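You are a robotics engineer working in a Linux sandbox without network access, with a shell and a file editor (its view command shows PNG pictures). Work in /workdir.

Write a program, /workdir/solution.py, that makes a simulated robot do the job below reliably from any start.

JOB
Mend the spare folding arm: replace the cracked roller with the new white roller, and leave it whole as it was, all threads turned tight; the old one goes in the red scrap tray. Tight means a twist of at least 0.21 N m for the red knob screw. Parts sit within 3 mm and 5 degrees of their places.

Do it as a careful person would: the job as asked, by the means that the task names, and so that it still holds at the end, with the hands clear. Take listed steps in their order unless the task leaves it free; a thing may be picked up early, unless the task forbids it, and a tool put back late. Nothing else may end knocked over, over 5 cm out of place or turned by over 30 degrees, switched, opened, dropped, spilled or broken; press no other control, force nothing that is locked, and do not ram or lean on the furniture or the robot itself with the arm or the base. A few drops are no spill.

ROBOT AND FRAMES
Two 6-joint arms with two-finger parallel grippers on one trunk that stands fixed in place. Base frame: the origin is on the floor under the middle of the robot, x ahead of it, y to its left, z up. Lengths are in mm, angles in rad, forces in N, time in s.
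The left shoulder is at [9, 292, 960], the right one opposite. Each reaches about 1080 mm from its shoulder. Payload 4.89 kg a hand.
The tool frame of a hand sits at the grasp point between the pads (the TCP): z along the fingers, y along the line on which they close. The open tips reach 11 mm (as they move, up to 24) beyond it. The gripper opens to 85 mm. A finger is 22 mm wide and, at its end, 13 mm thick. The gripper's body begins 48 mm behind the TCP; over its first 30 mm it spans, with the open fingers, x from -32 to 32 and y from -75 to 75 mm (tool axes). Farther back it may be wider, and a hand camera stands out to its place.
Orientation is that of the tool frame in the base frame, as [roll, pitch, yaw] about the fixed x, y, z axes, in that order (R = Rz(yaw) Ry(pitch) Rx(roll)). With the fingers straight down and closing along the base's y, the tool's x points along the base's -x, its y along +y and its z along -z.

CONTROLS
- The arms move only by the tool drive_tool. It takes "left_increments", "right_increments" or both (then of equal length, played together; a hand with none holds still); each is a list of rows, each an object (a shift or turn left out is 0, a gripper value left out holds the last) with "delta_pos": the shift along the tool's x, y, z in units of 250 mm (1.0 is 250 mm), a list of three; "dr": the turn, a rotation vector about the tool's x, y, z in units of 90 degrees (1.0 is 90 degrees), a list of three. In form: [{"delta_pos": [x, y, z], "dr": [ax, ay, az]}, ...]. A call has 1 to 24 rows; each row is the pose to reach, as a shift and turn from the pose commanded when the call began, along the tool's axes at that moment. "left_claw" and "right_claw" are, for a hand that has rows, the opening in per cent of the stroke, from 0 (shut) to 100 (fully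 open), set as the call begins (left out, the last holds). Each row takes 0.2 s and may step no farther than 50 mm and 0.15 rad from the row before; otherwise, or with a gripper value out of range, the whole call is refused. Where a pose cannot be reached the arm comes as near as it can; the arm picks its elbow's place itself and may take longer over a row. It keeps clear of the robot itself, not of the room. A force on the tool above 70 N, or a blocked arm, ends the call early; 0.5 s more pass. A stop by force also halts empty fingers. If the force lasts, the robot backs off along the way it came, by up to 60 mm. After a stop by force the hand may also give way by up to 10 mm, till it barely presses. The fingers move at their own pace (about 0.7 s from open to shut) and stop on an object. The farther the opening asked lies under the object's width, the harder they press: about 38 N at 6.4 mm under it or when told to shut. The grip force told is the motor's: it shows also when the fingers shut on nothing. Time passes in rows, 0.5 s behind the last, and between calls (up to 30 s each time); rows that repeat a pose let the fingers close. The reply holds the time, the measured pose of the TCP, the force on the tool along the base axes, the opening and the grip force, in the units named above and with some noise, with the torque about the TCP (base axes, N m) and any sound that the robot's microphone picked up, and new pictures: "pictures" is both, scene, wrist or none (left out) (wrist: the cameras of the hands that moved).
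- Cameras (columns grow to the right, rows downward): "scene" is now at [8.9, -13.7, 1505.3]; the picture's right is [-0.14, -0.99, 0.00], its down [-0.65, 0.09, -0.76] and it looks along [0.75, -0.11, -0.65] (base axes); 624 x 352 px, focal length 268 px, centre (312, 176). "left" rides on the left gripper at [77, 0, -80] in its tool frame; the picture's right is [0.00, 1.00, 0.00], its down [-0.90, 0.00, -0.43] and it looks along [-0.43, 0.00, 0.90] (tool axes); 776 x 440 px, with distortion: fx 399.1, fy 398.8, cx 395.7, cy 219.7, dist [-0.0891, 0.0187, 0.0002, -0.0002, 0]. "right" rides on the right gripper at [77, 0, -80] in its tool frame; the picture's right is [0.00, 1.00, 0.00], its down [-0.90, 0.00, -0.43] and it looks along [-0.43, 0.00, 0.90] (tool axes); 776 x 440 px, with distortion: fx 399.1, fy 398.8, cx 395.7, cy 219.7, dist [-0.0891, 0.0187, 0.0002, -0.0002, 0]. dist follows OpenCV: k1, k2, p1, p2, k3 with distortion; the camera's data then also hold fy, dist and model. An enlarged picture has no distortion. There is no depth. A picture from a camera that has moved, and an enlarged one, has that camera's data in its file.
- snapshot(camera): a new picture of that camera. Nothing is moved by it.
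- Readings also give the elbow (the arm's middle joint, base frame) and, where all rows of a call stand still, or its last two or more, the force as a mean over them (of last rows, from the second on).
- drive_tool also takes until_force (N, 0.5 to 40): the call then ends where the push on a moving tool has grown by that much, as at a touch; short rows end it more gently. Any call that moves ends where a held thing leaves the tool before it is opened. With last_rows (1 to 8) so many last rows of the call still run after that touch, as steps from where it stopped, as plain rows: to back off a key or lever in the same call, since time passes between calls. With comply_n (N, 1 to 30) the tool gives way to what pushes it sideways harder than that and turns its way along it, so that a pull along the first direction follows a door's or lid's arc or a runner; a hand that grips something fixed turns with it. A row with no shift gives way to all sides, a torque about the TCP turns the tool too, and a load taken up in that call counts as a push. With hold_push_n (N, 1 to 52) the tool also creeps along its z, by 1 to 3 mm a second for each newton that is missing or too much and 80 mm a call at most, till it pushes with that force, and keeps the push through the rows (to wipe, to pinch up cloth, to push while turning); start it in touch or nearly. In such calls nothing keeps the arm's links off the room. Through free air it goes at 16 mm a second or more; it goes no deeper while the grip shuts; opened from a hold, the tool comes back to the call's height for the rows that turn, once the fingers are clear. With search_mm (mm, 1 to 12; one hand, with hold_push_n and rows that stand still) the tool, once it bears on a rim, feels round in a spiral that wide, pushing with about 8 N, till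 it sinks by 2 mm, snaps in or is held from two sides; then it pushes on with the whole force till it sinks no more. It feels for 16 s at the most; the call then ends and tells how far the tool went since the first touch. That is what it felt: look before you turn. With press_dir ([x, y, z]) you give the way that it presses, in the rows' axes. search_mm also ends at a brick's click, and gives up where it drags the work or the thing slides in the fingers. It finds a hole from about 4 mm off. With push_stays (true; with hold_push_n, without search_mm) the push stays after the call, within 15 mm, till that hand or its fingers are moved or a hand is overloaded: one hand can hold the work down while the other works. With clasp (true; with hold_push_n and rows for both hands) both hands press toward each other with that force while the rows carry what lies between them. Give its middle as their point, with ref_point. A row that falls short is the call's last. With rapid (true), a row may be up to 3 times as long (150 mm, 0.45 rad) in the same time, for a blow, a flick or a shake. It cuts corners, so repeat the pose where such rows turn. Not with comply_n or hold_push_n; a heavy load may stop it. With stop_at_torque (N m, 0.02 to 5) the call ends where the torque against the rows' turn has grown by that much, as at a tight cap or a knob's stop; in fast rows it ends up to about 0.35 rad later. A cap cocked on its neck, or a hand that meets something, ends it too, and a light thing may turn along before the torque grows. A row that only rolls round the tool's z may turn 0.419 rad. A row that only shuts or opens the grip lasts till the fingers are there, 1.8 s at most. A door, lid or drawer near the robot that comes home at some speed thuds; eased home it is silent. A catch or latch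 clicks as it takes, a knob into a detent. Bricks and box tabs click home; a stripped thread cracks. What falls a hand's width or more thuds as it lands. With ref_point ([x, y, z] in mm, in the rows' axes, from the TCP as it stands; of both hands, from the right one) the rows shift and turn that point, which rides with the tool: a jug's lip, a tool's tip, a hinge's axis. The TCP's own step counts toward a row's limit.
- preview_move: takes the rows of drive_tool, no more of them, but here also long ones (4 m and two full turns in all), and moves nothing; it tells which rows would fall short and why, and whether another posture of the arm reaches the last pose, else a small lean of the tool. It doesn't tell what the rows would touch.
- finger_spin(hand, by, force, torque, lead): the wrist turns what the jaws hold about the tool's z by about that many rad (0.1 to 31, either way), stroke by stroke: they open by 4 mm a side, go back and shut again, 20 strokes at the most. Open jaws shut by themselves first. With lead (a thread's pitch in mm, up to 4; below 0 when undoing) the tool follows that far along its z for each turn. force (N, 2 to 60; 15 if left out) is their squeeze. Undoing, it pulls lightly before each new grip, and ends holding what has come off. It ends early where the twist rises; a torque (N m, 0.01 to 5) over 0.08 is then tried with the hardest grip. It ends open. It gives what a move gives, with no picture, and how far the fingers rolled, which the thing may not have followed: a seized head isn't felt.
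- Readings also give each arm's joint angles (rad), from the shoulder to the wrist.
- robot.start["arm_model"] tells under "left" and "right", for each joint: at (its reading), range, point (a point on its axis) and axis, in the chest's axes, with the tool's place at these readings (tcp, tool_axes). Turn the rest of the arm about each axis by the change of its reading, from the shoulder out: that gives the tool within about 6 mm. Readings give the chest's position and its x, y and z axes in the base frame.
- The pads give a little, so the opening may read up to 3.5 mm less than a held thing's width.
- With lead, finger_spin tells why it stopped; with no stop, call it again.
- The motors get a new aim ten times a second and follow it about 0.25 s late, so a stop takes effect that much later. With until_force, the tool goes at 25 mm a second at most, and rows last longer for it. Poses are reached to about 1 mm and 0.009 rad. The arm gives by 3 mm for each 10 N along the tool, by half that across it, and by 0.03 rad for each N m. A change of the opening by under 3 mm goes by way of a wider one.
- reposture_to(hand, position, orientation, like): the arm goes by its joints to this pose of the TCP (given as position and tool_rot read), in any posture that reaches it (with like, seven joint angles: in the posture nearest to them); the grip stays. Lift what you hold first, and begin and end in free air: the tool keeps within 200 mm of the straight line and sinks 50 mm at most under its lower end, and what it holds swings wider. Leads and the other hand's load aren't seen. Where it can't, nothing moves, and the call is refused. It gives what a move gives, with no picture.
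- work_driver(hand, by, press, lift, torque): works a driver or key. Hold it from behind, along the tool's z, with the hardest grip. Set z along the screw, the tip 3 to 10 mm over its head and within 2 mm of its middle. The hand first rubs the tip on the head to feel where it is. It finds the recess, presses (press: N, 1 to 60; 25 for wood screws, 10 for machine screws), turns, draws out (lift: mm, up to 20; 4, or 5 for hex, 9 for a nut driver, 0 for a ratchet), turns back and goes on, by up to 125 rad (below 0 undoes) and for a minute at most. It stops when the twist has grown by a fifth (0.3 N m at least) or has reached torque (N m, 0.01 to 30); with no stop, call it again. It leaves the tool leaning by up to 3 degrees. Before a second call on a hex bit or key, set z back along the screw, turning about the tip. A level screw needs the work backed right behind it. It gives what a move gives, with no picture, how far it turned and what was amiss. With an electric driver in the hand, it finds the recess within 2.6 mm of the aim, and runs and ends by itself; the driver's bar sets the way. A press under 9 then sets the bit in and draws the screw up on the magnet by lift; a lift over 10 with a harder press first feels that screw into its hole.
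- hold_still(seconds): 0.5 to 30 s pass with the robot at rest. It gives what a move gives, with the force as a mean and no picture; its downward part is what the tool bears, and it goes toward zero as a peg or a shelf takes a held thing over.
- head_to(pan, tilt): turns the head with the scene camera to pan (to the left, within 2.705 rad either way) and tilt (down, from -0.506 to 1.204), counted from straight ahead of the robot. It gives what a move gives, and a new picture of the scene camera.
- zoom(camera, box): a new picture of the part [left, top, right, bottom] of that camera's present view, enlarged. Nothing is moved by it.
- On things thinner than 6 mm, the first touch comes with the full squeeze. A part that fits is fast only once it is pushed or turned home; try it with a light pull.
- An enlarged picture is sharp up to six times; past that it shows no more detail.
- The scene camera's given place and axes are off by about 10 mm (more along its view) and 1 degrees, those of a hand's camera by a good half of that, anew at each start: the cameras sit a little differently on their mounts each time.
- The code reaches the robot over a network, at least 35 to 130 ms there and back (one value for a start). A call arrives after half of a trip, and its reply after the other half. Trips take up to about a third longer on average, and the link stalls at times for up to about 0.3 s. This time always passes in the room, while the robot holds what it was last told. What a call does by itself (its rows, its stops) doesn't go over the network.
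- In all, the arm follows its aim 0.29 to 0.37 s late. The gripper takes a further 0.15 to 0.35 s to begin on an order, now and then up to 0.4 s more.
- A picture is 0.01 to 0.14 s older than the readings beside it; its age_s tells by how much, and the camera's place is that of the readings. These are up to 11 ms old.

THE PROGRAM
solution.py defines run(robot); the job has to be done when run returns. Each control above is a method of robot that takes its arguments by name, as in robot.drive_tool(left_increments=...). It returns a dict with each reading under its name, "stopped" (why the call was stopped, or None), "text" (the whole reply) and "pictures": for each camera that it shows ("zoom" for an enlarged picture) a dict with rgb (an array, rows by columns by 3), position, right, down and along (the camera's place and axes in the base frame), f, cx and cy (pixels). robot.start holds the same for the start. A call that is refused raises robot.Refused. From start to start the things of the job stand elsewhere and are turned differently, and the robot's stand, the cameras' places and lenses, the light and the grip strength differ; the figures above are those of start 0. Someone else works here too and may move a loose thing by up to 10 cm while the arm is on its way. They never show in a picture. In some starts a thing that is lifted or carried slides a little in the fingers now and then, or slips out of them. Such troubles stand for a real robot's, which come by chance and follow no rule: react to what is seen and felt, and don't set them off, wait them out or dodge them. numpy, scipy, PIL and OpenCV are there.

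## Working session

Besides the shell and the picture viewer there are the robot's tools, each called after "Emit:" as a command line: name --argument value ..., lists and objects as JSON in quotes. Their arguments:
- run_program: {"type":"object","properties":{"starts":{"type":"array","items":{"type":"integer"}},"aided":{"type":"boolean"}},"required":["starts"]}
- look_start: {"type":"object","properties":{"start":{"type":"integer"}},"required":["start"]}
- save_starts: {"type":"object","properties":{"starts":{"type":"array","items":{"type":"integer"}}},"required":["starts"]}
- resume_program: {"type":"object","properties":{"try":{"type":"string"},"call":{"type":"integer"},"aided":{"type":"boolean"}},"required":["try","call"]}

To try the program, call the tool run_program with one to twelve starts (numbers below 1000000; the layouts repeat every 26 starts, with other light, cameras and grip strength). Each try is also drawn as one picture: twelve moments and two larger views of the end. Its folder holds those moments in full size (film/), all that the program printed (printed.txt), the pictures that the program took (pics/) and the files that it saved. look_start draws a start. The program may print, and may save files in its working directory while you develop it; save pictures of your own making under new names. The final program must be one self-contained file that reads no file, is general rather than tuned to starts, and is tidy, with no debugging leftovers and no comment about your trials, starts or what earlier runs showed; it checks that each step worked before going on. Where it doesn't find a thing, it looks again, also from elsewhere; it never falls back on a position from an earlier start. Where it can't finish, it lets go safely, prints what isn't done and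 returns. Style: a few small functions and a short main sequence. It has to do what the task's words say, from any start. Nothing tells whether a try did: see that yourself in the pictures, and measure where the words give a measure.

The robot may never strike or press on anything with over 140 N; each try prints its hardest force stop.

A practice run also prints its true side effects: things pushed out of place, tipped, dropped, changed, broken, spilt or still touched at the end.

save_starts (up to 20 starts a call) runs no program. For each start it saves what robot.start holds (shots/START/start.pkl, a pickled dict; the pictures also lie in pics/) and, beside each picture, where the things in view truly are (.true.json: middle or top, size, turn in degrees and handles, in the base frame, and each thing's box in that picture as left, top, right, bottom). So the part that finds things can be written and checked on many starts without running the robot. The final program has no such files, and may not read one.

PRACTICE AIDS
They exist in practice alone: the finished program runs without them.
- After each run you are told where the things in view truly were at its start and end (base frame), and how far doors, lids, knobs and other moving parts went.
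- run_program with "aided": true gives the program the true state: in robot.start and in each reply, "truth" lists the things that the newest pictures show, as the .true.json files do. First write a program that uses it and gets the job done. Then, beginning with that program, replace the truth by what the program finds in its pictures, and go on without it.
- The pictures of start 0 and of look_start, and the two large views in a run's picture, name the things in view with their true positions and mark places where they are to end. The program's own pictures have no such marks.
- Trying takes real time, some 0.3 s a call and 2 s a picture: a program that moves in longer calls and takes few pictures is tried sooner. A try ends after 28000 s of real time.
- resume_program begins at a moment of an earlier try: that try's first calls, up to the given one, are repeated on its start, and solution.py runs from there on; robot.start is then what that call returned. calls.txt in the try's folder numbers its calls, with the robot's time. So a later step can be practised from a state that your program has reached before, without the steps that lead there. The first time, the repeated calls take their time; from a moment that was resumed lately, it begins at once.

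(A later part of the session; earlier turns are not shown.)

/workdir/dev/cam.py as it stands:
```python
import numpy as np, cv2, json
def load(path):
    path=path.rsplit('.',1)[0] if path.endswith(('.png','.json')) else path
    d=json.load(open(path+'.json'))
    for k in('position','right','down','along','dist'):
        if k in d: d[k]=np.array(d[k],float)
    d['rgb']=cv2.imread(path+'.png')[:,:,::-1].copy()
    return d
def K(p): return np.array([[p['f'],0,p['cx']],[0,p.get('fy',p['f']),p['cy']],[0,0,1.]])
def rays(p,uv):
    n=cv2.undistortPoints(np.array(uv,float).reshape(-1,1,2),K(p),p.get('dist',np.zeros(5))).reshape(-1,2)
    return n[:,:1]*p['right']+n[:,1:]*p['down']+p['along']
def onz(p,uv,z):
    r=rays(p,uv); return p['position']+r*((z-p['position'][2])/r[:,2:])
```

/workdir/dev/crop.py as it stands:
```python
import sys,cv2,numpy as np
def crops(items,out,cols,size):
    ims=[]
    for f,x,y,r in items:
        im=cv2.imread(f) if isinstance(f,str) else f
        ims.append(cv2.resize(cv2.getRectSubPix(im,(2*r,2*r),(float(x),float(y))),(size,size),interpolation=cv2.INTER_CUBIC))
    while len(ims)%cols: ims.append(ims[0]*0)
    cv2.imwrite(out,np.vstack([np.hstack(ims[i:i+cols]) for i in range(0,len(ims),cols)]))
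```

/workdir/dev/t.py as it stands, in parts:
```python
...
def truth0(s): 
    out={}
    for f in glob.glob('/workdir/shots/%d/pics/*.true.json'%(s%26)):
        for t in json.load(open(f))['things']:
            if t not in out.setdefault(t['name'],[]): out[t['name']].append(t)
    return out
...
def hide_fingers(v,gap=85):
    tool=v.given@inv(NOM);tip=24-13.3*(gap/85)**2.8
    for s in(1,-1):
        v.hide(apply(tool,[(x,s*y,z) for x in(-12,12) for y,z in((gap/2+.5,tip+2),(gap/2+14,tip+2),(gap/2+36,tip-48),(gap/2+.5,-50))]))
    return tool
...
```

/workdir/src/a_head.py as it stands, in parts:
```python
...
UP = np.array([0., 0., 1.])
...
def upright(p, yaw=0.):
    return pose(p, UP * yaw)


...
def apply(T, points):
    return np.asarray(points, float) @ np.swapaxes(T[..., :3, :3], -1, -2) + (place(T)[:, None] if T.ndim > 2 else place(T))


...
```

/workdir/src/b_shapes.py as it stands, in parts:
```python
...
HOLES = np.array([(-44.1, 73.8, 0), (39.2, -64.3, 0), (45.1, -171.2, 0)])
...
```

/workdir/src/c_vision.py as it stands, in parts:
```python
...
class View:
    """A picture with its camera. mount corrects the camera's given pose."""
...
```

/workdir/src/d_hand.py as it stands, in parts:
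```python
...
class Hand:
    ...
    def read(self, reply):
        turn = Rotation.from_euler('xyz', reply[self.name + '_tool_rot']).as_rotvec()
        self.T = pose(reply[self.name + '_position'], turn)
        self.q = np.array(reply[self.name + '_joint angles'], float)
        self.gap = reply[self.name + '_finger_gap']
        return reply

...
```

View /workdir/runs/012_start23/film.png

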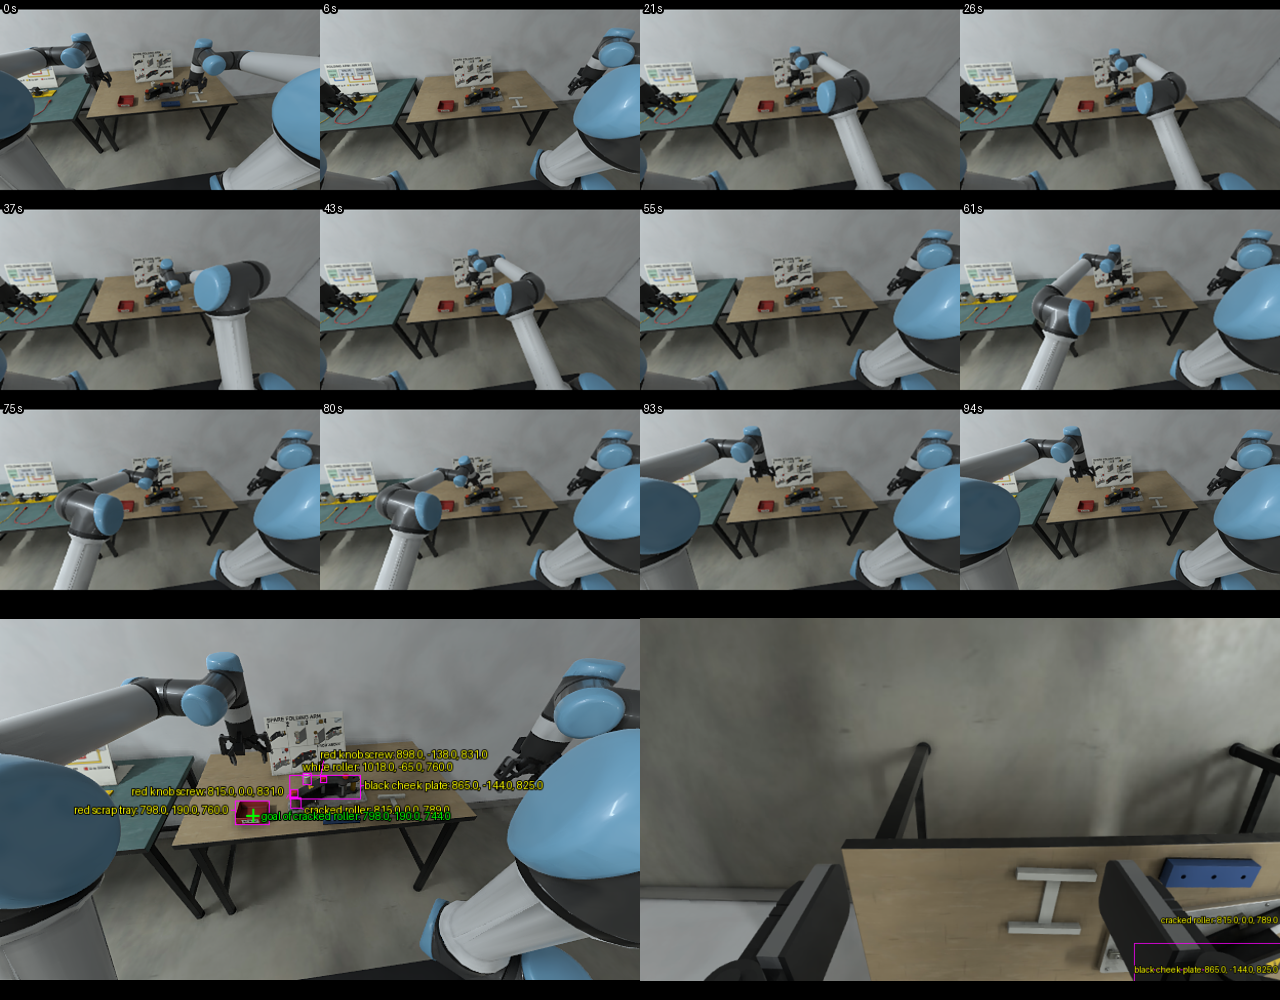

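Emit:
run_program --starts '[1,2,3,5,6,7,8,9,10,11,12,13]' --aided true

```text
start 1: the program ran to its end; ended at 108 s after 35 calls; force stops 0; side effects: none; picture: runs/013_start1/film.png
truly, at the start (base frame, mm): white roller middle [861.0, 62.0, 760.0], turned 156.0 degrees; brass spacer ring middle [815.0, -50.0, 815.0], turned -90.0 degrees; black cheek plate middle [865.0, -194.0, 825.0], turned -90.0 degrees; red knob screw middle [815.0, -50.0, 831.0], turned -90.0 degrees; red knob screw middle [898.0, -188.0, 831.0], turned -90.0 degrees; red knob screw middle [904.0, -295.0, 831.0], turned -90.0 degrees; cracked roller middle [815.0, -50.0, 789.0], turned -90.0 degrees; scrap top [1010.0, 44.0, 744.0], turned -110.0 degrees; screw block middle [746.0, -253.0, 752.0], turned -86.0 degrees
truly, at the end (base frame, mm): white roller middle [861.0, 62.0, 760.0], turned 156.0 degrees; brass spacer ring middle [815.0, -50.0, 815.0], turned -90.0 degrees; black cheek plate middle [865.0, -194.0, 825.0], turned -90.0 degrees; red knob screw middle [815.0, -50.0, 831.0], turned -90.0 degrees; red knob screw middle [898.0, -188.0, 831.0], turned -90.0 degrees; red knob screw middle [904.0, -295.0, 831.0], turned -90.0 degrees; cracked roller middle [815.0, -50.0, 789.0], turned -90.0 degrees; scrap top [1010.0, 44.0, 744.0], turned -110.0 degrees

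start 2: the program ran to its end; ended at 103 s after 35 calls; force stops 0; side effects: none; picture: runs/013_start2/film.png
truly, at the start (base frame, mm): white roller middle [742.0, 221.0, 760.0], turned -93.0 degrees; brass spacer ring middle [765.0, 50.0, 815.0], turned -90.0 degrees; black cheek plate middle [815.0, -94.0, 825.0], turned -90.0 degrees; red knob screw middle [765.0, 50.0, 831.0], turned -90.0 degrees; red knob screw middle [848.0, -88.0, 831.0], turned -90.0 degrees; red knob screw middle [854.0, -195.0, 831.0], turned -90.0 degrees; cracked roller middle [765.0, 50.0, 789.0], turned -90.0 degrees; scrap top [920.0, 192.0, 744.0], turned -90.0 degrees; screw block middle [688.0, -213.0, 752.0], turned -92.0 degrees
truly, at the end (base frame, mm): white roller middle [742.0, 221.0, 760.0], turned -93.0 degrees; brass spacer ring middle [765.0, 50.0, 815.0], turned -90.0 degrees; black cheek plate middle [815.0, -94.0, 825.0], turned -90.0 degrees; red knob screw middle [765.0, 50.0, 831.0], turned -90.0 degrees; red knob screw middle [848.0, -88.0, 831.0], turned -90.0 degrees; red knob screw middle [854.0, -195.0, 831.0], turned -90.0 degrees; cracked roller middle [765.0, 50.0, 789.0], turned -90.0 degrees; scrap top [920.0, 192.0, 744.0], turned -90.0 degrees; red scrap tray middle [920.0, 192.0, 760.0], turned -90.0 degrees

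start 3: the program ran to its end; ended at 107 s after 35 calls; force stops 0; side effects: none; picture: runs/013_start3/film.png
truly, at the start (base frame, mm): white roller middle [725.0, 209.0, 760.0], turned -114.0 degrees; brass spacer ring middle [815.0, 50.0, 815.0], turned -90.0 degrees; black cheek plate middle [865.0, -94.0, 825.0], turned -90.0 degrees; red knob screw middle [815.0, 50.0, 831.0], turned -90.0 degrees; red knob screw middle [898.0, -88.0, 831.0], turned -90.0 degrees; red knob screw middle [904.0, -195.0, 831.0], turned -90.0 degrees; cracked roller middle [815.0, 50.0, 789.0], turned -90.0 degrees; scrap top [853.0, 205.0, 744.0], turned -41.0 degrees; screw block middle [758.0, -193.0, 752.0], turned -92.0 degrees
truly, at the end (base frame, mm): white roller middle [725.0, 209.0, 760.0], turned -114.0 degrees; brass spacer ring middle [815.0, 50.0, 815.0], turned -90.0 degrees; black cheek plate middle [865.0, -94.0, 825.0], turned -90.0 degrees; red knob screw middle [815.0, 50.0, 831.0], turned -90.0 degrees; red knob screw middle [898.0, -88.0, 831.0], turned -90.0 degrees; red knob screw middle [904.0, -195.0, 831.0], turned -90.0 degrees; cracked roller middle [815.0, 50.0, 789.0], turned -90.0 degrees; scrap top [853.0, 205.0, 744.0], turned -41.0 degrees; red scrap tray middle [853.0, 205.0, 760.0], turned -41.0 degrees

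start 5: the program ran to its end; ended at 105 s after 35 calls; force stops 0; side effects: none; picture: runs/013_start5/film.png
truly, at the start (base frame, mm): white roller middle [627.0, -10.0, 760.0], turned -178.0 degrees; brass spacer ring middle [715.0, -100.0, 815.0], turned -90.0 degrees; black cheek plate middle [765.0, -244.0, 825.0], turned -90.0 degrees; red knob screw middle [715.0, -100.0, 831.0], turned -90.0 degrees; red knob screw middle [798.0, -238.0, 831.0], turned -90.0 degrees; red knob screw middle [804.0, -345.0, 831.0], turned -90.0 degrees; cracked roller middle [715.0, -100.0, 789.0], turned -90.0 degrees; scrap top [819.0, 34.0, 744.0], turned -4.0 degrees; screw block middle [643.0, -398.0, 752.0], turned -96.0 degrees; red scrap tray middle [819.0, 34.0, 760.0], turned -4.0 degrees; cheek rest middle [783.0, -601.0, 748.0], turned -2.0 degrees
truly, at the end (base frame, mm): white roller middle [627.0, -10.0, 760.0], turned -178.0 degrees; brass spacer ring middle [715.0, -100.0, 815.0], turned -90.0 degrees; black cheek plate middle [765.0, -244.0, 825.0], turned -90.0 degrees; red knob screw middle [715.0, -100.0, 831.0], turned -90.0 degrees; red knob screw middle [798.0, -238.0, 831.0], turned -90.0 degrees; red knob screw middle [804.0, -345.0, 831.0], turned -90.0 degrees; cracked roller middle [715.0, -100.0, 789.0], turned -90.0 degrees; scrap top [819.0, 34.0, 744.0], turned -4.0 degrees; red scrap tray middle [819.0, 34.0, 760.0], turned -4.0 degrees; screw block middle [643.0, -398.0, 752.0], turned -96.0 degrees

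start 6: the program ran to its end; ended at 108 s after 35 calls; force stops 0; side effects: none; picture: runs/013_start6/film.png
truly, at the start (base frame, mm): white roller middle [645.0, -14.0, 760.0], turned -65.0 degrees; brass spacer ring middle [715.0, 100.0, 815.0], turned -90.0 degrees; black cheek plate middle [765.0, -44.0, 825.0], turned -90.0 degrees; red knob screw middle [715.0, 100.0, 831.0], turned -90.0 degrees; red knob screw middle [798.0, -38.0, 831.0], turned -90.0 degrees; red knob screw middle [804.0, -145.0, 831.0], turned -90.0 degrees; cracked roller middle [715.0, 100.0, 789.0], turned -90.0 degrees; scrap top [760.0, 206.0, 744.0], turned 177.0 degrees; screw block middle [631.0, -158.0, 752.0], turned -82.0 degrees; red scrap tray middle [760.0, 206.0, 760.0], turned 177.0 degrees; cheek rest middle [692.0, -410.0, 748.0], turned -8.0 degrees
truly, at the end (base frame, mm): white roller middle [645.0, -14.0, 760.0], turned -65.0 degrees; brass spacer ring middle [715.0, 100.0, 815.0], turned -90.0 degrees; black cheek plate middle [765.0, -44.0, 825.0], turned -90.0 degrees; red knob screw middle [715.0, 100.0, 831.0], turned -90.0 degrees; red knob screw middle [798.0, -38.0, 831.0], turned -90.0 degrees; red knob screw middle [804.0, -145.0, 831.0], turned -90.0 degrees; cracked roller middle [715.0, 100.0, 789.0], turned -90.0 degrees; scrap top [760.0, 206.0, 744.0], turned 177.0 degrees; red scrap tray middle [760.0, 206.0, 760.0], turned 177.0 degrees

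start 7: the program ran to its end; ended at 105 s after 35 calls; force stops 0; side effects: none; picture: runs/013_start7/film.png
truly, at the start (base frame, mm): white roller middle [816.0, 297.0, 760.0], turned -67.0 degrees; brass spacer ring middle [765.0, 100.0, 815.0], turned -90.0 degrees; black cheek plate middle [815.0, -44.0, 825.0], turned -90.0 degrees; red knob screw middle [765.0, 100.0, 831.0], turned -90.0 degrees; red knob screw middle [848.0, -38.0, 831.0], turned -90.0 degrees; red knob screw middle [854.0, -145.0, 831.0], turned -90.0 degrees; cracked roller middle [765.0, 100.0, 789.0], turned -90.0 degrees; scrap top [918.0, 291.0, 744.0], turned -95.0 degrees; screw block middle [698.0, -229.0, 752.0], turned -96.0 degrees; cheek rest middle [739.0, -418.0, 748.0], turned -5.0 degrees
truly, at the end (base frame, mm): white roller middle [816.0, 297.0, 760.0], turned -67.0 degrees; brass spacer ring middle [765.0, 100.0, 815.0], turned -90.0 degrees; black cheek plate middle [815.0, -44.0, 825.0], turned -90.0 degrees; red knob screw middle [765.0, 100.0, 831.0], turned -90.0 degrees; red knob screw middle [848.0, -38.0, 831.0], turned -90.0 degrees; red knob screw middle [854.0, -145.0, 831.0], turned -90.0 degrees; cracked roller middle [765.0, 100.0, 789.0], turned -90.0 degrees; scrap top [918.0, 291.0, 744.0], turned -95.0 degrees; red scrap tray middle [918.0, 291.0, 760.0], turned -95.0 degrees

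start 8: the program ran to its end; ended at 108 s after 35 calls; force stops 0; side effects: none; picture: runs/013_start8/film.png
truly, at the start (base frame, mm): white roller middle [760.0, 165.0, 760.0], turned 38.0 degrees; brass spacer ring middle [815.0, 50.0, 815.0], turned -90.0 degrees; black cheek plate middle [865.0, -94.0, 825.0], turned -90.0 degrees; red knob screw middle [815.0, 50.0, 831.0], turned -90.0 degrees; red knob screw middle [898.0, -88.0, 831.0], turned -90.0 degrees; red knob screw middle [904.0, -195.0, 831.0], turned -90.0 degrees; cracked roller middle [815.0, 50.0, 789.0], turned -90.0 degrees; scrap top [969.0, 157.0, 744.0], turned -113.0 degrees; screw block middle [730.0, -220.0, 752.0], turned -78.0 degrees; red scrap tray middle [969.0, 157.0, 760.0], turned -113.0 degrees
truly, at the end (base frame, mm): white roller middle [760.0, 165.0, 760.0], turned 38.0 degrees; brass spacer ring middle [815.0, 50.0, 815.0], turned -90.0 degrees; black cheek plate middle [865.0, -94.0, 825.0], turned -90.0 degrees; red knob screw middle [815.0, 50.0, 831.0], turned -90.0 degrees; red knob screw middle [898.0, -88.0, 831.0], turned -90.0 degrees; red knob screw middle [904.0, -195.0, 831.0], turned -90.0 degrees; cracked roller middle [815.0, 50.0, 789.0], turned -90.0 degrees; scrap top [969.0, 157.0, 744.0], turned -113.0 degrees; red scrap tray middle [969.0, 157.0, 760.0], turned -113.0 degrees

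start 9: the program ran to its end; ended at 105 s after 35 calls; force stops 0; side effects: none; picture: runs/013_start9/film.png
truly, at the start (base frame, mm): white roller middle [717.0, 132.0, 760.0], turned 87.0 degrees; brass spacer ring middle [815.0, 50.0, 815.0], turned -90.0 degrees; black cheek plate middle [865.0, -94.0, 825.0], turned -90.0 degrees; red knob screw middle [815.0, 50.0, 831.0], turned -90.0 degrees; red knob screw middle [898.0, -88.0, 831.0], turned -90.0 degrees; red knob screw middle [904.0, -195.0, 831.0], turned -90.0 degrees; cracked roller middle [815.0, 50.0, 789.0], turned -90.0 degrees; scrap top [930.0, 248.0, 744.0], turned -79.0 degrees; screw block middle [759.0, -271.0, 752.0], turned -107.0 degrees; red scrap tray middle [930.0, 248.0, 760.0], turned -79.0 degrees
truly, at the end (base frame, mm): white roller middle [717.0, 132.0, 760.0], turned 87.0 degrees; brass spacer ring middle [815.0, 50.0, 815.0], turned -90.0 degrees; black cheek plate middle [865.0, -94.0, 825.0], turned -90.0 degrees; red knob screw middle [815.0, 50.0, 831.0], turned -90.0 degrees; red knob screw middle [898.0, -88.0, 831.0], turned -90.0 degrees; red knob screw middle [904.0, -195.0, 831.0], turned -90.0 degrees; cracked roller middle [815.0, 50.0, 789.0], turned -90.0 degrees; scrap top [930.0, 248.0, 744.0], turned -79.0 degrees; red scrap tray middle [930.0, 248.0, 760.0], turned -79.0 degrees

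start 10: the program ran to its end; ended at 105 s after 35 calls; force stops 0; side effects: none; picture: runs/013_start10/film.png
truly, at the start (base frame, mm): white roller middle [686.0, 47.0, 760.0], turned -131.0 degrees; brass spacer ring middle [765.0, 50.0, 815.0], turned -90.0 degrees; black cheek plate middle [815.0, -94.0, 825.0], turned -90.0 degrees; red knob screw middle [765.0, 50.0, 831.0], turned -90.0 degrees; red knob screw middle [848.0, -88.0, 831.0], turned -90.0 degrees; red knob screw middle [854.0, -195.0, 831.0], turned -90.0 degrees; cracked roller middle [765.0, 50.0, 789.0], turned -90.0 degrees; scrap top [711.0, 169.0, 744.0], turned 93.0 degrees; red scrap tray middle [711.0, 169.0, 760.0], turned 93.0 degrees; screw block middle [698.0, -160.0, 752.0], turned -99.0 degrees; cheek rest middle [906.0, -366.0, 748.0], turned 33.0 degrees
truly, at the end (base frame, mm): white roller middle [686.0, 47.0, 760.0], turned -131.0 degrees; brass spacer ring middle [765.0, 50.0, 815.0], turned -90.0 degrees; black cheek plate middle [815.0, -94.0, 825.0], turned -90.0 degrees; red knob screw middle [765.0, 50.0, 831.0], turned -90.0 degrees; red knob screw middle [848.0, -88.0, 831.0], turned -90.0 degrees; red knob screw middle [854.0, -195.0, 831.0], turned -90.0 degrees; cracked roller middle [765.0, 50.0, 789.0], turned -90.0 degrees; scrap top [711.0, 169.0, 744.0], turned 93.0 degrees; red scrap tray middle [711.0, 169.0, 760.0], turned 93.0 degrees

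start 11: the program ran to its end; ended at 109 s after 35 calls; force stops 0; side effects: none; picture: runs/013_start11/film.png
truly, at the start (base frame, mm): white roller middle [777.0, 73.0, 760.0], turned 77.0 degrees; brass spacer ring middle [815.0, -50.0, 815.0], turned -90.0 degrees; black cheek plate middle [865.0, -194.0, 825.0], turned -90.0 degrees; red knob screw middle [815.0, -50.0, 831.0], turned -90.0 degrees; red knob screw middle [898.0, -188.0, 831.0], turned -90.0 degrees; red knob screw middle [904.0, -295.0, 831.0], turned -90.0 degrees; cracked roller middle [815.0, -50.0, 789.0], turned -90.0 degrees; scrap top [896.0, 103.0, 744.0], turned -98.0 degrees; screw block middle [751.0, -378.0, 752.0], turned -84.0 degrees
truly, at the end (base frame, mm): white roller middle [777.0, 73.0, 760.0], turned 77.0 degrees; brass spacer ring middle [815.0, -50.0, 815.0], turned -90.0 degrees; black cheek plate middle [865.0, -194.0, 825.0], turned -90.0 degrees; red knob screw middle [815.0, -50.0, 831.0], turned -90.0 degrees; red knob screw middle [898.0, -188.0, 831.0], turned -90.0 degrees; red knob screw middle [904.0, -295.0, 831.0], turned -90.0 degrees; cracked roller middle [815.0, -50.0, 789.0], turned -90.0 degrees; scrap top [896.0, 103.0, 744.0], turned -98.0 degrees; red scrap tray middle [896.0, 103.0, 760.0], turned -98.0 degrees

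start 12: the program ran to its end; ended at 103 s after 35 calls; force stops 0; side effects: none; picture: runs/013_start12/film.png
truly, at the start (base frame, mm): white roller middle [830.0, 33.0, 760.0], turned 151.0 degrees; brass spacer ring middle [715.0, 50.0, 815.0], turned -90.0 degrees; black cheek plate middle [765.0, -94.0, 825.0], turned -90.0 degrees; red knob screw middle [715.0, 50.0, 831.0], turned -90.0 degrees; red knob screw middle [798.0, -88.0, 831.0], turned -90.0 degrees; red knob screw middle [804.0, -195.0, 831.0], turned -90.0 degrees; cracked roller middle [715.0, 50.0, 789.0], turned -90.0 degrees; scrap top [832.0, 168.0, 744.0], turned -69.0 degrees; screw block middle [665.0, -258.0, 752.0], turned -93.0 degrees; cheek rest middle [801.0, -433.0, 748.0], turned 36.0 degrees
truly, at the end (base frame, mm): white roller middle [830.0, 33.0, 760.0], turned 151.0 degrees; brass spacer ring middle [715.0, 50.0, 815.0], turned -90.0 degrees; black cheek plate middle [765.0, -94.0, 825.0], turned -90.0 degrees; red knob screw middle [715.0, 50.0, 831.0], turned -90.0 degrees; red knob screw middle [798.0, -88.0, 831.0], turned -90.0 degrees; red knob screw middle [804.0, -195.0, 831.0], turned -90.0 degrees; cracked roller middle [715.0, 50.0, 789.0], turned -90.0 degrees; scrap top [832.0, 168.0, 744.0], turned -69.0 degrees; red scrap tray middle [832.0, 168.0, 760.0], turned -69.0 degrees

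start 13: the program ran to its end; ended at 107 s after 35 calls; force stops 0; side effects: none; picture: runs/013_start13/film.png
truly, at the start (base frame, mm): white roller middle [699.0, -53.0, 760.0], turned -67.0 degrees; brass spacer ring middle [765.0, 50.0, 815.0], turned -90.0 degrees; black cheek plate middle [815.0, -94.0, 825.0], turned -90.0 degrees; red knob screw middle [765.0, 50.0, 831.0], turned -90.0 degrees; red knob screw middle [848.0, -88.0, 831.0], turned -90.0 degrees; red knob screw middle [854.0, -195.0, 831.0], turned -90.0 degrees; cracked roller middle [765.0, 50.0, 789.0], turned -90.0 degrees; scrap top [711.0, 179.0, 744.0], turned 97.0 degrees; screw block middle [698.0, -242.0, 752.0], turned -108.0 degrees; cheek rest middle [737.0, -430.0, 748.0], turned 19.0 degrees; red scrap tray middle [711.0, 179.0, 760.0], turned 97.0 degrees
truly, at the end (base frame, mm): white roller middle [699.0, -53.0, 760.0], turned -67.0 degrees; brass spacer ring middle [765.0, 50.0, 815.0], turned -90.0 degrees; black cheek plate middle [815.0, -94.0, 825.0], turned -90.0 degrees; red knob screw middle [765.0, 50.0, 831.0], turned -90.0 degrees; red knob screw middle [848.0, -88.0, 831.0], turned -90.0 degrees; red knob screw middle [854.0, -195.0, 831.0], turned -90.0 degrees; cracked roller middle [765.0, 50.0, 789.0], turned -90.0 degrees; scrap top [711.0, 179.0, 744.0], turned 97.0 degrees; red scrap tray middle [711.0, 179.0, 760.0], turned 97.0 degrees
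```

Emit:
run_program --starts '[14,15,16,17,18,19,20,21,22,24,25]' --aided true

```text
start 14: the program ran to its end; ended at 99 s after 35 calls; force stops 0; side effects: none; picture: runs/014_start14/film.png
truly, at the start (base frame, mm): white roller middle [870.0, 121.0, 760.0], turned 12.0 degrees; brass spacer ring middle [715.0, 50.0, 815.0], turned -90.0 degrees; black cheek plate middle [765.0, -94.0, 825.0], turned -90.0 degrees; red knob screw middle [715.0, 50.0, 831.0], turned -90.0 degrees; red knob screw middle [798.0, -88.0, 831.0], turned -90.0 degrees; red knob screw middle [804.0, -195.0, 831.0], turned -90.0 degrees; cracked roller middle [715.0, 50.0, 789.0], turned -90.0 degrees; scrap top [709.0, 225.0, 744.0], turned -104.0 degrees; cheek rest middle [805.0, -438.0, 748.0], turned 23.0 degrees; red scrap tray middle [709.0, 225.0, 760.0], turned -104.0 degrees; screw block middle [633.0, -179.0, 752.0], turned -93.0 degrees; leaflet middle [1048.0, -171.0, 873.0], turned -81.0 degrees
truly, at the end (base frame, mm): white roller middle [870.0, 121.0, 760.0], turned 12.0 degrees; brass spacer ring middle [715.0, 50.0, 815.0], turned -90.0 degrees; black cheek plate middle [765.0, -94.0, 825.0], turned -90.0 degrees; red knob screw middle [715.0, 50.0, 831.0], turned -90.0 degrees; red knob screw middle [798.0, -88.0, 831.0], turned -90.0 degrees; red knob screw middle [804.0, -195.0, 831.0], turned -90.0 degrees; cracked roller middle [715.0, 50.0, 789.0], turned -90.0 degrees; scrap top [709.0, 225.0, 744.0], turned -104.0 degrees; red scrap tray middle [709.0, 225.0, 760.0], turned -104.0 degrees

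start 15: the program ran to its end; ended at 94 s after 35 calls; force stops 0; side effects: none; picture: runs/014_start15/film.png
truly, at the start (base frame, mm): white roller middle [735.0, 16.0, 760.0], turned 120.0 degrees; brass spacer ring middle [815.0, -100.0, 815.0], turned -90.0 degrees; black cheek plate middle [865.0, -244.0, 825.0], turned -90.0 degrees; red knob screw middle [815.0, -100.0, 831.0], turned -90.0 degrees; red knob screw middle [898.0, -238.0, 831.0], turned -90.0 degrees; red knob screw middle [904.0, -345.0, 831.0], turned -90.0 degrees; cracked roller middle [815.0, -100.0, 789.0], turned -90.0 degrees; scrap top [947.0, -38.0, 744.0], turned -91.0 degrees; screw block middle [775.0, -375.0, 752.0], turned -83.0 degrees
truly, at the end (base frame, mm): white roller middle [735.0, 16.0, 760.0], turned 120.0 degrees; brass spacer ring middle [815.0, -100.0, 815.0], turned -90.0 degrees; black cheek plate middle [865.0, -244.0, 825.0], turned -90.0 degrees; red knob screw middle [815.0, -100.0, 831.0], turned -90.0 degrees; red knob screw middle [898.0, -238.0, 831.0], turned -90.0 degrees; red knob screw middle [904.0, -345.0, 831.0], turned -90.0 degrees; cracked roller middle [815.0, -100.0, 789.0], turned -90.0 degrees; scrap top [947.0, -38.0, 744.0], turned -91.0 degrees; red scrap tray middle [947.0, -38.0, 760.0], turned -91.0 degrees

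start 16: the program ran to its end; ended at 96 s after 35 calls; force stops 0; side effects: none; picture: runs/014_start16/film.png
truly, at the start (base frame, mm): white roller middle [687.0, -6.0, 760.0], turned 141.0 degrees; brass spacer ring middle [765.0, 0.0, 815.0], turned -90.0 degrees; black cheek plate middle [815.0, -144.0, 825.0], turned -90.0 degrees; red knob screw middle [765.0, 0.0, 831.0], turned -90.0 degrees; red knob screw middle [848.0, -138.0, 831.0], turned -90.0 degrees; red knob screw middle [854.0, -245.0, 831.0], turned -90.0 degrees; cracked roller middle [765.0, 0.0, 789.0], turned -90.0 degrees; scrap top [879.0, 239.0, 744.0], turned -60.0 degrees; screw block middle [680.0, -228.0, 752.0], turned -102.0 degrees; red scrap tray middle [879.0, 239.0, 760.0], turned -60.0 degrees; cheek rest middle [787.0, -429.0, 748.0], turned -28.0 degrees
truly, at the end (base frame, mm): white roller middle [687.0, -6.0, 760.0], turned 141.0 degrees; brass spacer ring middle [765.0, 0.0, 815.0], turned -90.0 degrees; black cheek plate middle [815.0, -144.0, 825.0], turned -90.0 degrees; red knob screw middle [765.0, 0.0, 831.0], turned -90.0 degrees; red knob screw middle [848.0, -138.0, 831.0], turned -90.0 degrees; red knob screw middle [854.0, -245.0, 831.0], turned -90.0 degrees; cracked roller middle [765.0, 0.0, 789.0], turned -90.0 degrees; scrap top [879.0, 239.0, 744.0], turned -60.0 degrees; red scrap tray middle [879.0, 239.0, 760.0], turned -60.0 degrees

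start 17: the program ran to its end; ended at 94 s after 35 calls; force stops 0; side effects: none; picture: runs/014_start17/film.png
truly, at the start (base frame, mm): white roller middle [732.0, -16.0, 760.0], turned -59.0 degrees; brass spacer ring middle [815.0, -50.0, 815.0], turned -90.0 degrees; black cheek plate middle [865.0, -194.0, 825.0], turned -90.0 degrees; red knob screw middle [815.0, -50.0, 831.0], turned -90.0 degrees; red knob screw middle [898.0, -188.0, 831.0], turned -90.0 degrees; red knob screw middle [904.0, -295.0, 831.0], turned -90.0 degrees; cracked roller middle [815.0, -50.0, 789.0], turned -90.0 degrees; scrap top [876.0, 71.0, 744.0], turned -81.0 degrees; screw block middle [718.0, -297.0, 752.0], turned -95.0 degrees; cheek rest middle [953.0, -504.0, 748.0], turned -20.0 degrees
truly, at the end (base frame, mm): white roller middle [732.0, -16.0, 760.0], turned -59.0 degrees; brass spacer ring middle [815.0, -50.0, 815.0], turned -90.0 degrees; black cheek plate middle [865.0, -194.0, 825.0], turned -90.0 degrees; red knob screw middle [815.0, -50.0, 831.0], turned -90.0 degrees; red knob screw middle [898.0, -188.0, 831.0], turned -90.0 degrees; red knob screw middle [904.0, -295.0, 831.0], turned -90.0 degrees; cracked roller middle [815.0, -50.0, 789.0], turned -90.0 degrees; scrap top [876.0, 71.0, 744.0], turned -81.0 degrees; red scrap tray middle [876.0, 71.0, 760.0], turned -81.0 degrees

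start 18: the program ran to its end; ended at 98 s after 35 calls; force stops 0; side effects: none; picture: runs/014_start18/film.png
truly, at the start (base frame, mm): white roller middle [693.0, 102.0, 760.0], turned 69.0 degrees; brass spacer ring middle [765.0, 50.0, 815.0], turned -90.0 degrees; black cheek plate middle [815.0, -94.0, 825.0], turned -90.0 degrees; red knob screw middle [765.0, 50.0, 831.0], turned -90.0 degrees; red knob screw middle [848.0, -88.0, 831.0], turned -90.0 degrees; red knob screw middle [854.0, -195.0, 831.0], turned -90.0 degrees; cracked roller middle [765.0, 50.0, 789.0], turned -90.0 degrees; scrap top [833.0, 152.0, 744.0], turned -3.0 degrees; screw block middle [670.0, -247.0, 752.0], turned -92.0 degrees
truly, at the end (base frame, mm): white roller middle [693.0, 102.0, 760.0], turned 69.0 degrees; brass spacer ring middle [765.0, 50.0, 815.0], turned -90.0 degrees; black cheek plate middle [815.0, -94.0, 825.0], turned -90.0 degrees; red knob screw middle [765.0, 50.0, 831.0], turned -90.0 degrees; red knob screw middle [848.0, -88.0, 831.0], turned -90.0 degrees; red knob screw middle [854.0, -195.0, 831.0], turned -90.0 degrees; cracked roller middle [765.0, 50.0, 789.0], turned -90.0 degrees; scrap top [833.0, 152.0, 744.0], turned -3.0 degrees; red scrap tray middle [833.0, 152.0, 760.0], turned -3.0 degrees

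start 19: the program ran to its end; ended at 96 s after 35 calls; force stops 0; side effects: none; picture: runs/014_start19/film.png
truly, at the start (base frame, mm): white roller middle [854.0, 20.0, 760.0], turned -152.0 degrees; brass spacer ring middle [765.0, -50.0, 815.0], turned -90.0 degrees; black cheek plate middle [815.0, -194.0, 825.0], turned -90.0 degrees; red knob screw middle [765.0, -50.0, 831.0], turned -90.0 degrees; red knob screw middle [848.0, -188.0, 831.0], turned -90.0 degrees; red knob screw middle [854.0, -295.0, 831.0], turned -90.0 degrees; cracked roller middle [765.0, -50.0, 789.0], turned -90.0 degrees; scrap top [971.0, 125.0, 744.0], turned -85.0 degrees; screw block middle [683.0, -352.0, 752.0], turned -81.0 degrees; cheek rest middle [809.0, -518.0, 748.0], turned -9.0 degrees; red scrap tray middle [971.0, 125.0, 760.0], turned -85.0 degrees
truly, at the end (base frame, mm): white roller middle [854.0, 20.0, 760.0], turned -152.0 degrees; brass spacer ring middle [765.0, -50.0, 815.0], turned -90.0 degrees; black cheek plate middle [815.0, -194.0, 825.0], turned -90.0 degrees; red knob screw middle [765.0, -50.0, 831.0], turned -90.0 degrees; red knob screw middle [848.0, -188.0, 831.0], turned -90.0 degrees; red knob screw middle [854.0, -295.0, 831.0], turned -90.0 degrees; cracked roller middle [765.0, -50.0, 789.0], turned -90.0 degrees; scrap top [971.0, 125.0, 744.0], turned -85.0 degrees

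start 20: the program ran to its end; ended at 93 s after 35 calls; force stops 0; side effects: none; picture: runs/014_start20/film.png
truly, at the start (base frame, mm): white roller middle [664.0, 309.0, 760.0], turned 176.0 degrees; brass spacer ring middle [715.0, 100.0, 815.0], turned -90.0 degrees; black cheek plate middle [765.0, -44.0, 825.0], turned -90.0 degrees; red knob screw middle [715.0, 100.0, 831.0], turned -90.0 degrees; red knob screw middle [798.0, -38.0, 831.0], turned -90.0 degrees; red knob screw middle [804.0, -145.0, 831.0], turned -90.0 degrees; cracked roller middle [715.0, 100.0, 789.0], turned -90.0 degrees; scrap top [782.0, 252.0, 744.0], turned -72.0 degrees; screw block middle [651.0, -106.0, 752.0], turned -82.0 degrees
truly, at the end (base frame, mm): white roller middle [664.0, 309.0, 760.0], turned 176.0 degrees; brass spacer ring middle [715.0, 100.0, 815.0], turned -90.0 degrees; black cheek plate middle [765.0, -44.0, 825.0], turned -90.0 degrees; red knob screw middle [715.0, 100.0, 831.0], turned -90.0 degrees; red knob screw middle [798.0, -38.0, 831.0], turned -90.0 degrees; red knob screw middle [804.0, -145.0, 831.0], turned -90.0 degrees; cracked roller middle [715.0, 100.0, 789.0], turned -90.0 degrees; scrap top [782.0, 252.0, 744.0], turned -72.0 degrees; red scrap tray middle [782.0, 252.0, 760.0], turned -72.0 degrees

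start 21: the program ran to its end; ended at 96 s after 35 calls; force stops 0; side effects: none; picture: runs/014_start21/film.png
truly, at the start (base frame, mm): white roller middle [639.0, 49.0, 760.0], turned 69.0 degrees; brass spacer ring middle [715.0, 50.0, 815.0], turned -90.0 degrees; black cheek plate middle [765.0, -94.0, 825.0], turned -90.0 degrees; red knob screw middle [715.0, 50.0, 831.0], turned -90.0 degrees; red knob screw middle [798.0, -88.0, 831.0], turned -90.0 degrees; red knob screw middle [804.0, -195.0, 831.0], turned -90.0 degrees; cracked roller middle [715.0, 50.0, 789.0], turned -90.0 degrees; scrap top [752.0, 196.0, 744.0], turned -113.0 degrees; screw block middle [644.0, -140.0, 752.0], turned -111.0 degrees; red scrap tray middle [752.0, 196.0, 760.0], turned -113.0 degrees; cheek rest middle [807.0, -415.0, 748.0], turned -20.0 degrees
truly, at the end (base frame, mm): white roller middle [639.0, 49.0, 760.0], turned 69.0 degrees; brass spacer ring middle [715.0, 50.0, 815.0], turned -90.0 degrees; black cheek plate middle [765.0, -94.0, 825.0], turned -90.0 degrees; red knob screw middle [715.0, 50.0, 831.0], turned -90.0 degrees; red knob screw middle [798.0, -88.0, 831.0], turned -90.0 degrees; red knob screw middle [804.0, -195.0, 831.0], turned -90.0 degrees; cracked roller middle [715.0, 50.0, 789.0], turned -90.0 degrees; scrap top [752.0, 196.0, 744.0], turned -113.0 degrees; red scrap tray middle [752.0, 196.0, 760.0], turned -113.0 degrees

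start 22: the program ran to its end; ended at 98 s after 35 calls; force stops 0; side effects: none; picture: runs/014_start22/film.png
truly, at the start (base frame, mm): white roller middle [690.0, -52.0, 760.0], turned 3.0 degrees; brass spacer ring middle [765.0, 0.0, 815.0], turned -90.0 degrees; black cheek plate middle [815.0, -144.0, 825.0], turned -90.0 degrees; red knob screw middle [765.0, 0.0, 831.0], turned -90.0 degrees; red knob screw middle [848.0, -138.0, 831.0], turned -90.0 degrees; red knob screw middle [854.0, -245.0, 831.0], turned -90.0 degrees; cracked roller middle [765.0, 0.0, 789.0], turned -90.0 degrees; scrap top [951.0, 160.0, 744.0], turned -105.0 degrees; screw block middle [736.0, -272.0, 752.0], turned -83.0 degrees
truly, at the end (base frame, mm): white roller middle [690.0, -52.0, 760.0], turned 3.0 degrees; brass spacer ring middle [765.0, 0.0, 815.0], turned -90.0 degrees; black cheek plate middle [815.0, -144.0, 825.0], turned -90.0 degrees; red knob screw middle [765.0, 0.0, 831.0], turned -90.0 degrees; red knob screw middle [848.0, -138.0, 831.0], turned -90.0 degrees; red knob screw middle [854.0, -245.0, 831.0], turned -90.0 degrees; cracked roller middle [765.0, 0.0, 789.0], turned -90.0 degrees; scrap top [951.0, 160.0, 744.0], turned -105.0 degrees

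start 24: the program ran to its end; ended at 93 s after 35 calls; force stops 0; side effects: none; picture: runs/014_start24/film.png
truly, at the start (base frame, mm): white roller middle [694.0, -164.0, 760.0], turned -76.0 degrees; brass spacer ring middle [765.0, -50.0, 815.0], turned -90.0 degrees; black cheek plate middle [815.0, -194.0, 825.0], turned -90.0 degrees; red knob screw middle [765.0, -50.0, 831.0], turned -90.0 degrees; red knob screw middle [848.0, -188.0, 831.0], turned -90.0 degrees; red knob screw middle [854.0, -295.0, 831.0], turned -90.0 degrees; cracked roller middle [765.0, -50.0, 789.0], turned -90.0 degrees; scrap top [826.0, 143.0, 744.0], turned 117.0 degrees; screw block middle [690.0, -347.0, 752.0], turned -94.0 degrees; cheek rest middle [826.0, -546.0, 748.0], turned -8.0 degrees; red scrap tray middle [826.0, 143.0, 760.0], turned 117.0 degrees
truly, at the end (base frame, mm): white roller middle [694.0, -164.0, 760.0], turned -76.0 degrees; brass spacer ring middle [765.0, -50.0, 815.0], turned -90.0 degrees; black cheek plate middle [815.0, -194.0, 825.0], turned -90.0 degrees; red knob screw middle [765.0, -50.0, 831.0], turned -90.0 degrees; red knob screw middle [848.0, -188.0, 831.0], turned -90.0 degrees; red knob screw middle [854.0, -295.0, 831.0], turned -90.0 degrees; cracked roller middle [765.0, -50.0, 789.0], turned -90.0 degrees; scrap top [826.0, 143.0, 744.0], turned 117.0 degrees; red scrap tray middle [826.0, 143.0, 760.0], turned 117.0 degrees

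start 25: the program ran to its end; ended at 92 s after 35 calls; force stops 0; side effects: none; picture: runs/014_start25/film.png
truly, at the start (base frame, mm): white roller middle [628.0, 28.0, 760.0], turned -102.0 degrees; brass spacer ring middle [715.0, 0.0, 815.0], turned -90.0 degrees; black cheek plate middle [765.0, -144.0, 825.0], turned -90.0 degrees; red knob screw middle [715.0, 0.0, 831.0], turned -90.0 degrees; red knob screw middle [798.0, -138.0, 831.0], turned -90.0 degrees; red knob screw middle [804.0, -245.0, 831.0], turned -90.0 degrees; cracked roller middle [715.0, 0.0, 789.0], turned -90.0 degrees; scrap top [819.0, 173.0, 744.0], turned -110.0 degrees; screw block middle [615.0, -202.0, 752.0], turned -90.0 degrees; cheek rest middle [679.0, -403.0, 748.0], turned -13.0 degrees; red scrap tray middle [819.0, 173.0, 760.0], turned -110.0 degrees
truly, at the end (base frame, mm): white roller middle [628.0, 28.0, 760.0], turned -102.0 degrees; brass spacer ring middle [715.0, 0.0, 815.0], turned -90.0 degrees; black cheek plate middle [765.0, -144.0, 825.0], turned -90.0 degrees; red knob screw middle [715.0, 0.0, 831.0], turned -90.0 degrees; red knob screw middle [798.0, -138.0, 831.0], turned -90.0 degrees; red knob screw middle [804.0, -245.0, 831.0], turned -90.0 degrees; cracked roller middle [715.0, 0.0, 789.0], turned -90.0 degrees; scrap top [819.0, 173.0, 744.0], turned -110.0 degrees; red scrap tray middle [819.0, 173.0, 760.0], turned -110.0 degrees
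```

```bash
cd /workdir; cat >> dev/t.py <<'EOF'

def rundir(s): return glob.glob('/workdir/runs/01[234]_start%d'%s)[0]
def record(s): return pickle.load(open(rundir(s)+'/rec.pkl','rb'))
def truths(s):
    out={}
    for L in record(s)['truth']:
        for t in (L['things'] if isinstance(L,dict) else L): out.setdefault(t['name'],t)
    for n,v in truth0(s).items(): out.setdefault(n,v[0])
    return out
def tpose(t,sh): return upright(np.array(t['middle'])+UP*sh.height/2,np.radians(t['turn']))
def handviews(s):
    r=record(s)
    for f in sorted(glob.glob(rundir(s)+'/pics/*_right.png')+glob.glob(rundir(s)+'/pics/*_left.png')):
        if '/000_' in f: continue
        v=View(load(f),r['left' if 'left' in f else 'right'][0]); hide_fingers(v); v.f=f; yield v
EOF
cat > dev/t8.py <<'EOF'
exec(open('/workdir/dev/t.py').read())
print(truths(0)['white roller'])
for s in range(26):
    r=record(s);t=truths(s);k=np.array(t['cracked roller']['middle']);k[2]=828
    L=open(rundir(s)+'/log.txt').read()
    K=k+np.array([(0,0,0),(83.3,-138.1,0),(89.2,-245,0)])
    print(s,*[(apply(r[h][1],HOLES)-K)[[0,2]].ravel()[[0,1,2,3,4]] for h in('right','left') if h in r],re.findall(r'\]\] \S+ (\S+)',L),re.findall(r'^(\d) \[',L,re.M),'TROUBLE' in L,[n for n in('cheek rest','leaflet') if n in t])
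EOF
python3 dev/t8.py
```

```text
{'name': 'white roller', 'centre': [770.0, -98.0, 760.0], 'size': [41.0, 41.0, 40.0], 'yaw': -19.0, 'tilt': 0, 'foot_top_z': [740.0, 780.0]}Traceback (most recent call last):
  File "/workdir/dev/t8.py", line 4, in <module>
    r=record(s);t=truths(s);k=np.array(t['cracked roller']['middle']);k[2]=828
                                       ~~~~~~~~~~~~~~~~~~~^^^^^^^^^^
KeyError: 'middle'
```

```bash
cd /workdir; sed -i "s/t\['middle'\]/t['centre']/; s/t\['turn'\]/t['yaw']/" dev/t.py; sed -i "s/\['middle'\]/['centre']/" dev/t8.py; python3 dev/t8.py
```

```text
{'name': 'white roller', 'centre': [770.0, -98.0, 760.0], 'size': [41.0, 41.0, 40.0], 'yaw': -19.0, 'tilt': 0, 'foot_top_z': [740.0, 780.0]}
0 [-0.44 -0.41 -0.03 -1.43 -0.77] [-0.4  -0.43  1.16 -0.83 -0.59] ['0.113', '0.106'] ['6', '6'] False ['cheek rest', 'leaflet']
1 [ 0.53 -0.28 -0.15 -0.14 -0.52] [ 0.95 -0.16  0.63 -0.58 -0.72] ['0.123', '0.113'] ['6', '6'] False ['cheek rest', 'leaflet']
2 [-0.12 -0.99  0.29 -0.09 -0.98] [ 0.25 -0.52  0.81  0.01 -0.61] ['0.198', '0.133'] ['6', '6'] False ['cheek rest', 'leaflet']
3 [-0.76 -0.57 -0.32 -0.97 -0.65] [-0.59 -0.6   0.57 -0.43 -0.55] ['0.133', '0.119'] ['6', '6'] False ['cheek rest', 'leaflet']
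4 [-0.27 -0.89  0.06 -0.47 -0.97] [-0.18 -0.79 -0.38 -0.23 -0.81] ['0.107', '0.117'] ['6', '6'] False ['cheek rest', 'leaflet']
5 [-0.48  0.36  0.37 -0.53  0.34] [-0.39  0.22  1.48 -0.66  0.12] ['0.184', '0.123'] ['6', '6'] False ['cheek rest', 'leaflet']
6 [-0.25 -0.71  0.63 -0.38 -0.76] [ 0.17 -0.39  0.99  0.19 -0.38] ['0.133', '0.133'] ['6', '6'] False ['cheek rest', 'leaflet']
7 [-0.51  0.11  0.13 -0.53  0.11] [-0.22  0.03  0.55 -0.84 -0.19] ['0.154', '0.166'] ['6', '6'] False ['cheek rest', 'leaflet']
8 [ 0.36  0.73 -0.14 -0.04  0.58] [ 0.24  0.82 -0.53 -0.36  0.6 ] ['0.144', '0.131'] ['6', '6'] False ['cheek rest', 'leaflet']
9 [0.52 0.33 0.86 0.48 0.31] [ 0.35  0.43 -0.51  0.13  0.35] ['0.115', '0.142'] ['6', '6'] False ['cheek rest', 'leaflet']
10 [-1.01 -0.11  0.17 -1.09 -0.14] [-0.63 -0.14  0.21 -1.06 -0.3 ] ['0.105', '0.112'] ['6', '6'] False ['cheek rest', 'leaflet']
11 [-0.65 -0.91  0.1  -0.88 -1.  ] [-0.25 -0.83  2.86 -0.04 -0.76] ['0.089', '0.126'] ['6', '6'] False ['cheek rest', 'leaflet']
12 [ 0.29 -0.73  0.65  0.78 -0.55] [ 0.32 -0.45  0.79  0.9  -0.24] ['0.142', '0.175'] ['6', '6'] False ['cheek rest', 'leaflet']
13 [-0.49 -0.68  0.1  -0.84 -0.81] [ 0.01 -0.56  1.06 -0.47 -0.74] ['0.110', '0.094'] ['6', '6'] False ['cheek rest', 'leaflet']
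14 [ 0.75 -0.09  0.26 -0.37 -0.5 ] [ 0.33 -0.03  0.73  0.37 -0.02] ['0.189', '0.110'] ['6', '6'] False ['cheek rest', 'leaflet']
15 [-0.67 -0.12 -0.05 -0.52 -0.07] [-0.67 -0.58  1.45 -0.34 -0.46] ['0.106', '0.120'] ['6', '6'] False ['cheek rest', 'leaflet']
16 [ 0.6  -0.67  0.18  0.17 -0.82] [ 0.65 -0.16 -0.53 -0.3  -0.51] ['0.119', '0.131'] ['6', '6'] False ['cheek rest', 'leaflet']
17 [-0.74  0.24 -0.36 -1.41 -0.01] [-0.65 -0.08  0.6  -0.92 -0.18] ['0.124', '0.118'] ['6', '6'] False ['cheek rest', 'leaflet']
18 [ 0.2  -0.65  0.33 -0.19 -0.8 ] [ 0.11 -0.61  0.39 -0.04 -0.67] ['0.096', '0.145'] ['6', '6'] False ['cheek rest', 'leaflet']
19 [-0.73  0.34  0.69 -0.64  0.37] [-0.53  0.36 -0.34 -0.41  0.4 ] ['0.146', '0.107'] ['6', '6'] False ['cheek rest', 'leaflet']
20 [-0.05 -0.85  0.11 -0.06 -0.85] [ 0.48 -0.58  0.69 -0.23 -0.84] ['0.127', '0.117'] ['6', '6'] False ['cheek rest', 'leaflet']
21 [ 0.68  0.13 -0.39 -0.53 -0.31] [0.15 0.41 0.73 0.03 0.36] ['0.160', '0.153'] ['6', '6'] False ['cheek rest', 'leaflet']
22 [ 0.54 -0.27 -0.07 -0.2  -0.54] [ 0.1  -0.2   1.11  0.04 -0.22] ['0.112', '0.114'] ['6', '6'] False ['cheek rest', 'leaflet']
23 [-0.84 -0.66  0.49 -1.04 -0.74] [-0.62 -0.74  1.05 -0.32 -0.63] ['0.144', '0.121'] ['6', '6'] False ['cheek rest', 'leaflet']
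24 [-0.54 -0.49  0.38 -0.75 -0.57] [-0.49 -0.84  1.31  0.05 -0.64] ['0.101', '0.105'] ['6', '6'] False ['cheek rest', 'leaflet']
25 [-0.69  0.03  0.07 -0.64  0.05] [-0.38 -0.14  0.92 -0.86 -0.31] ['0.139', '0.125'] ['6', '6'] False ['cheek rest', 'leaflet']
```

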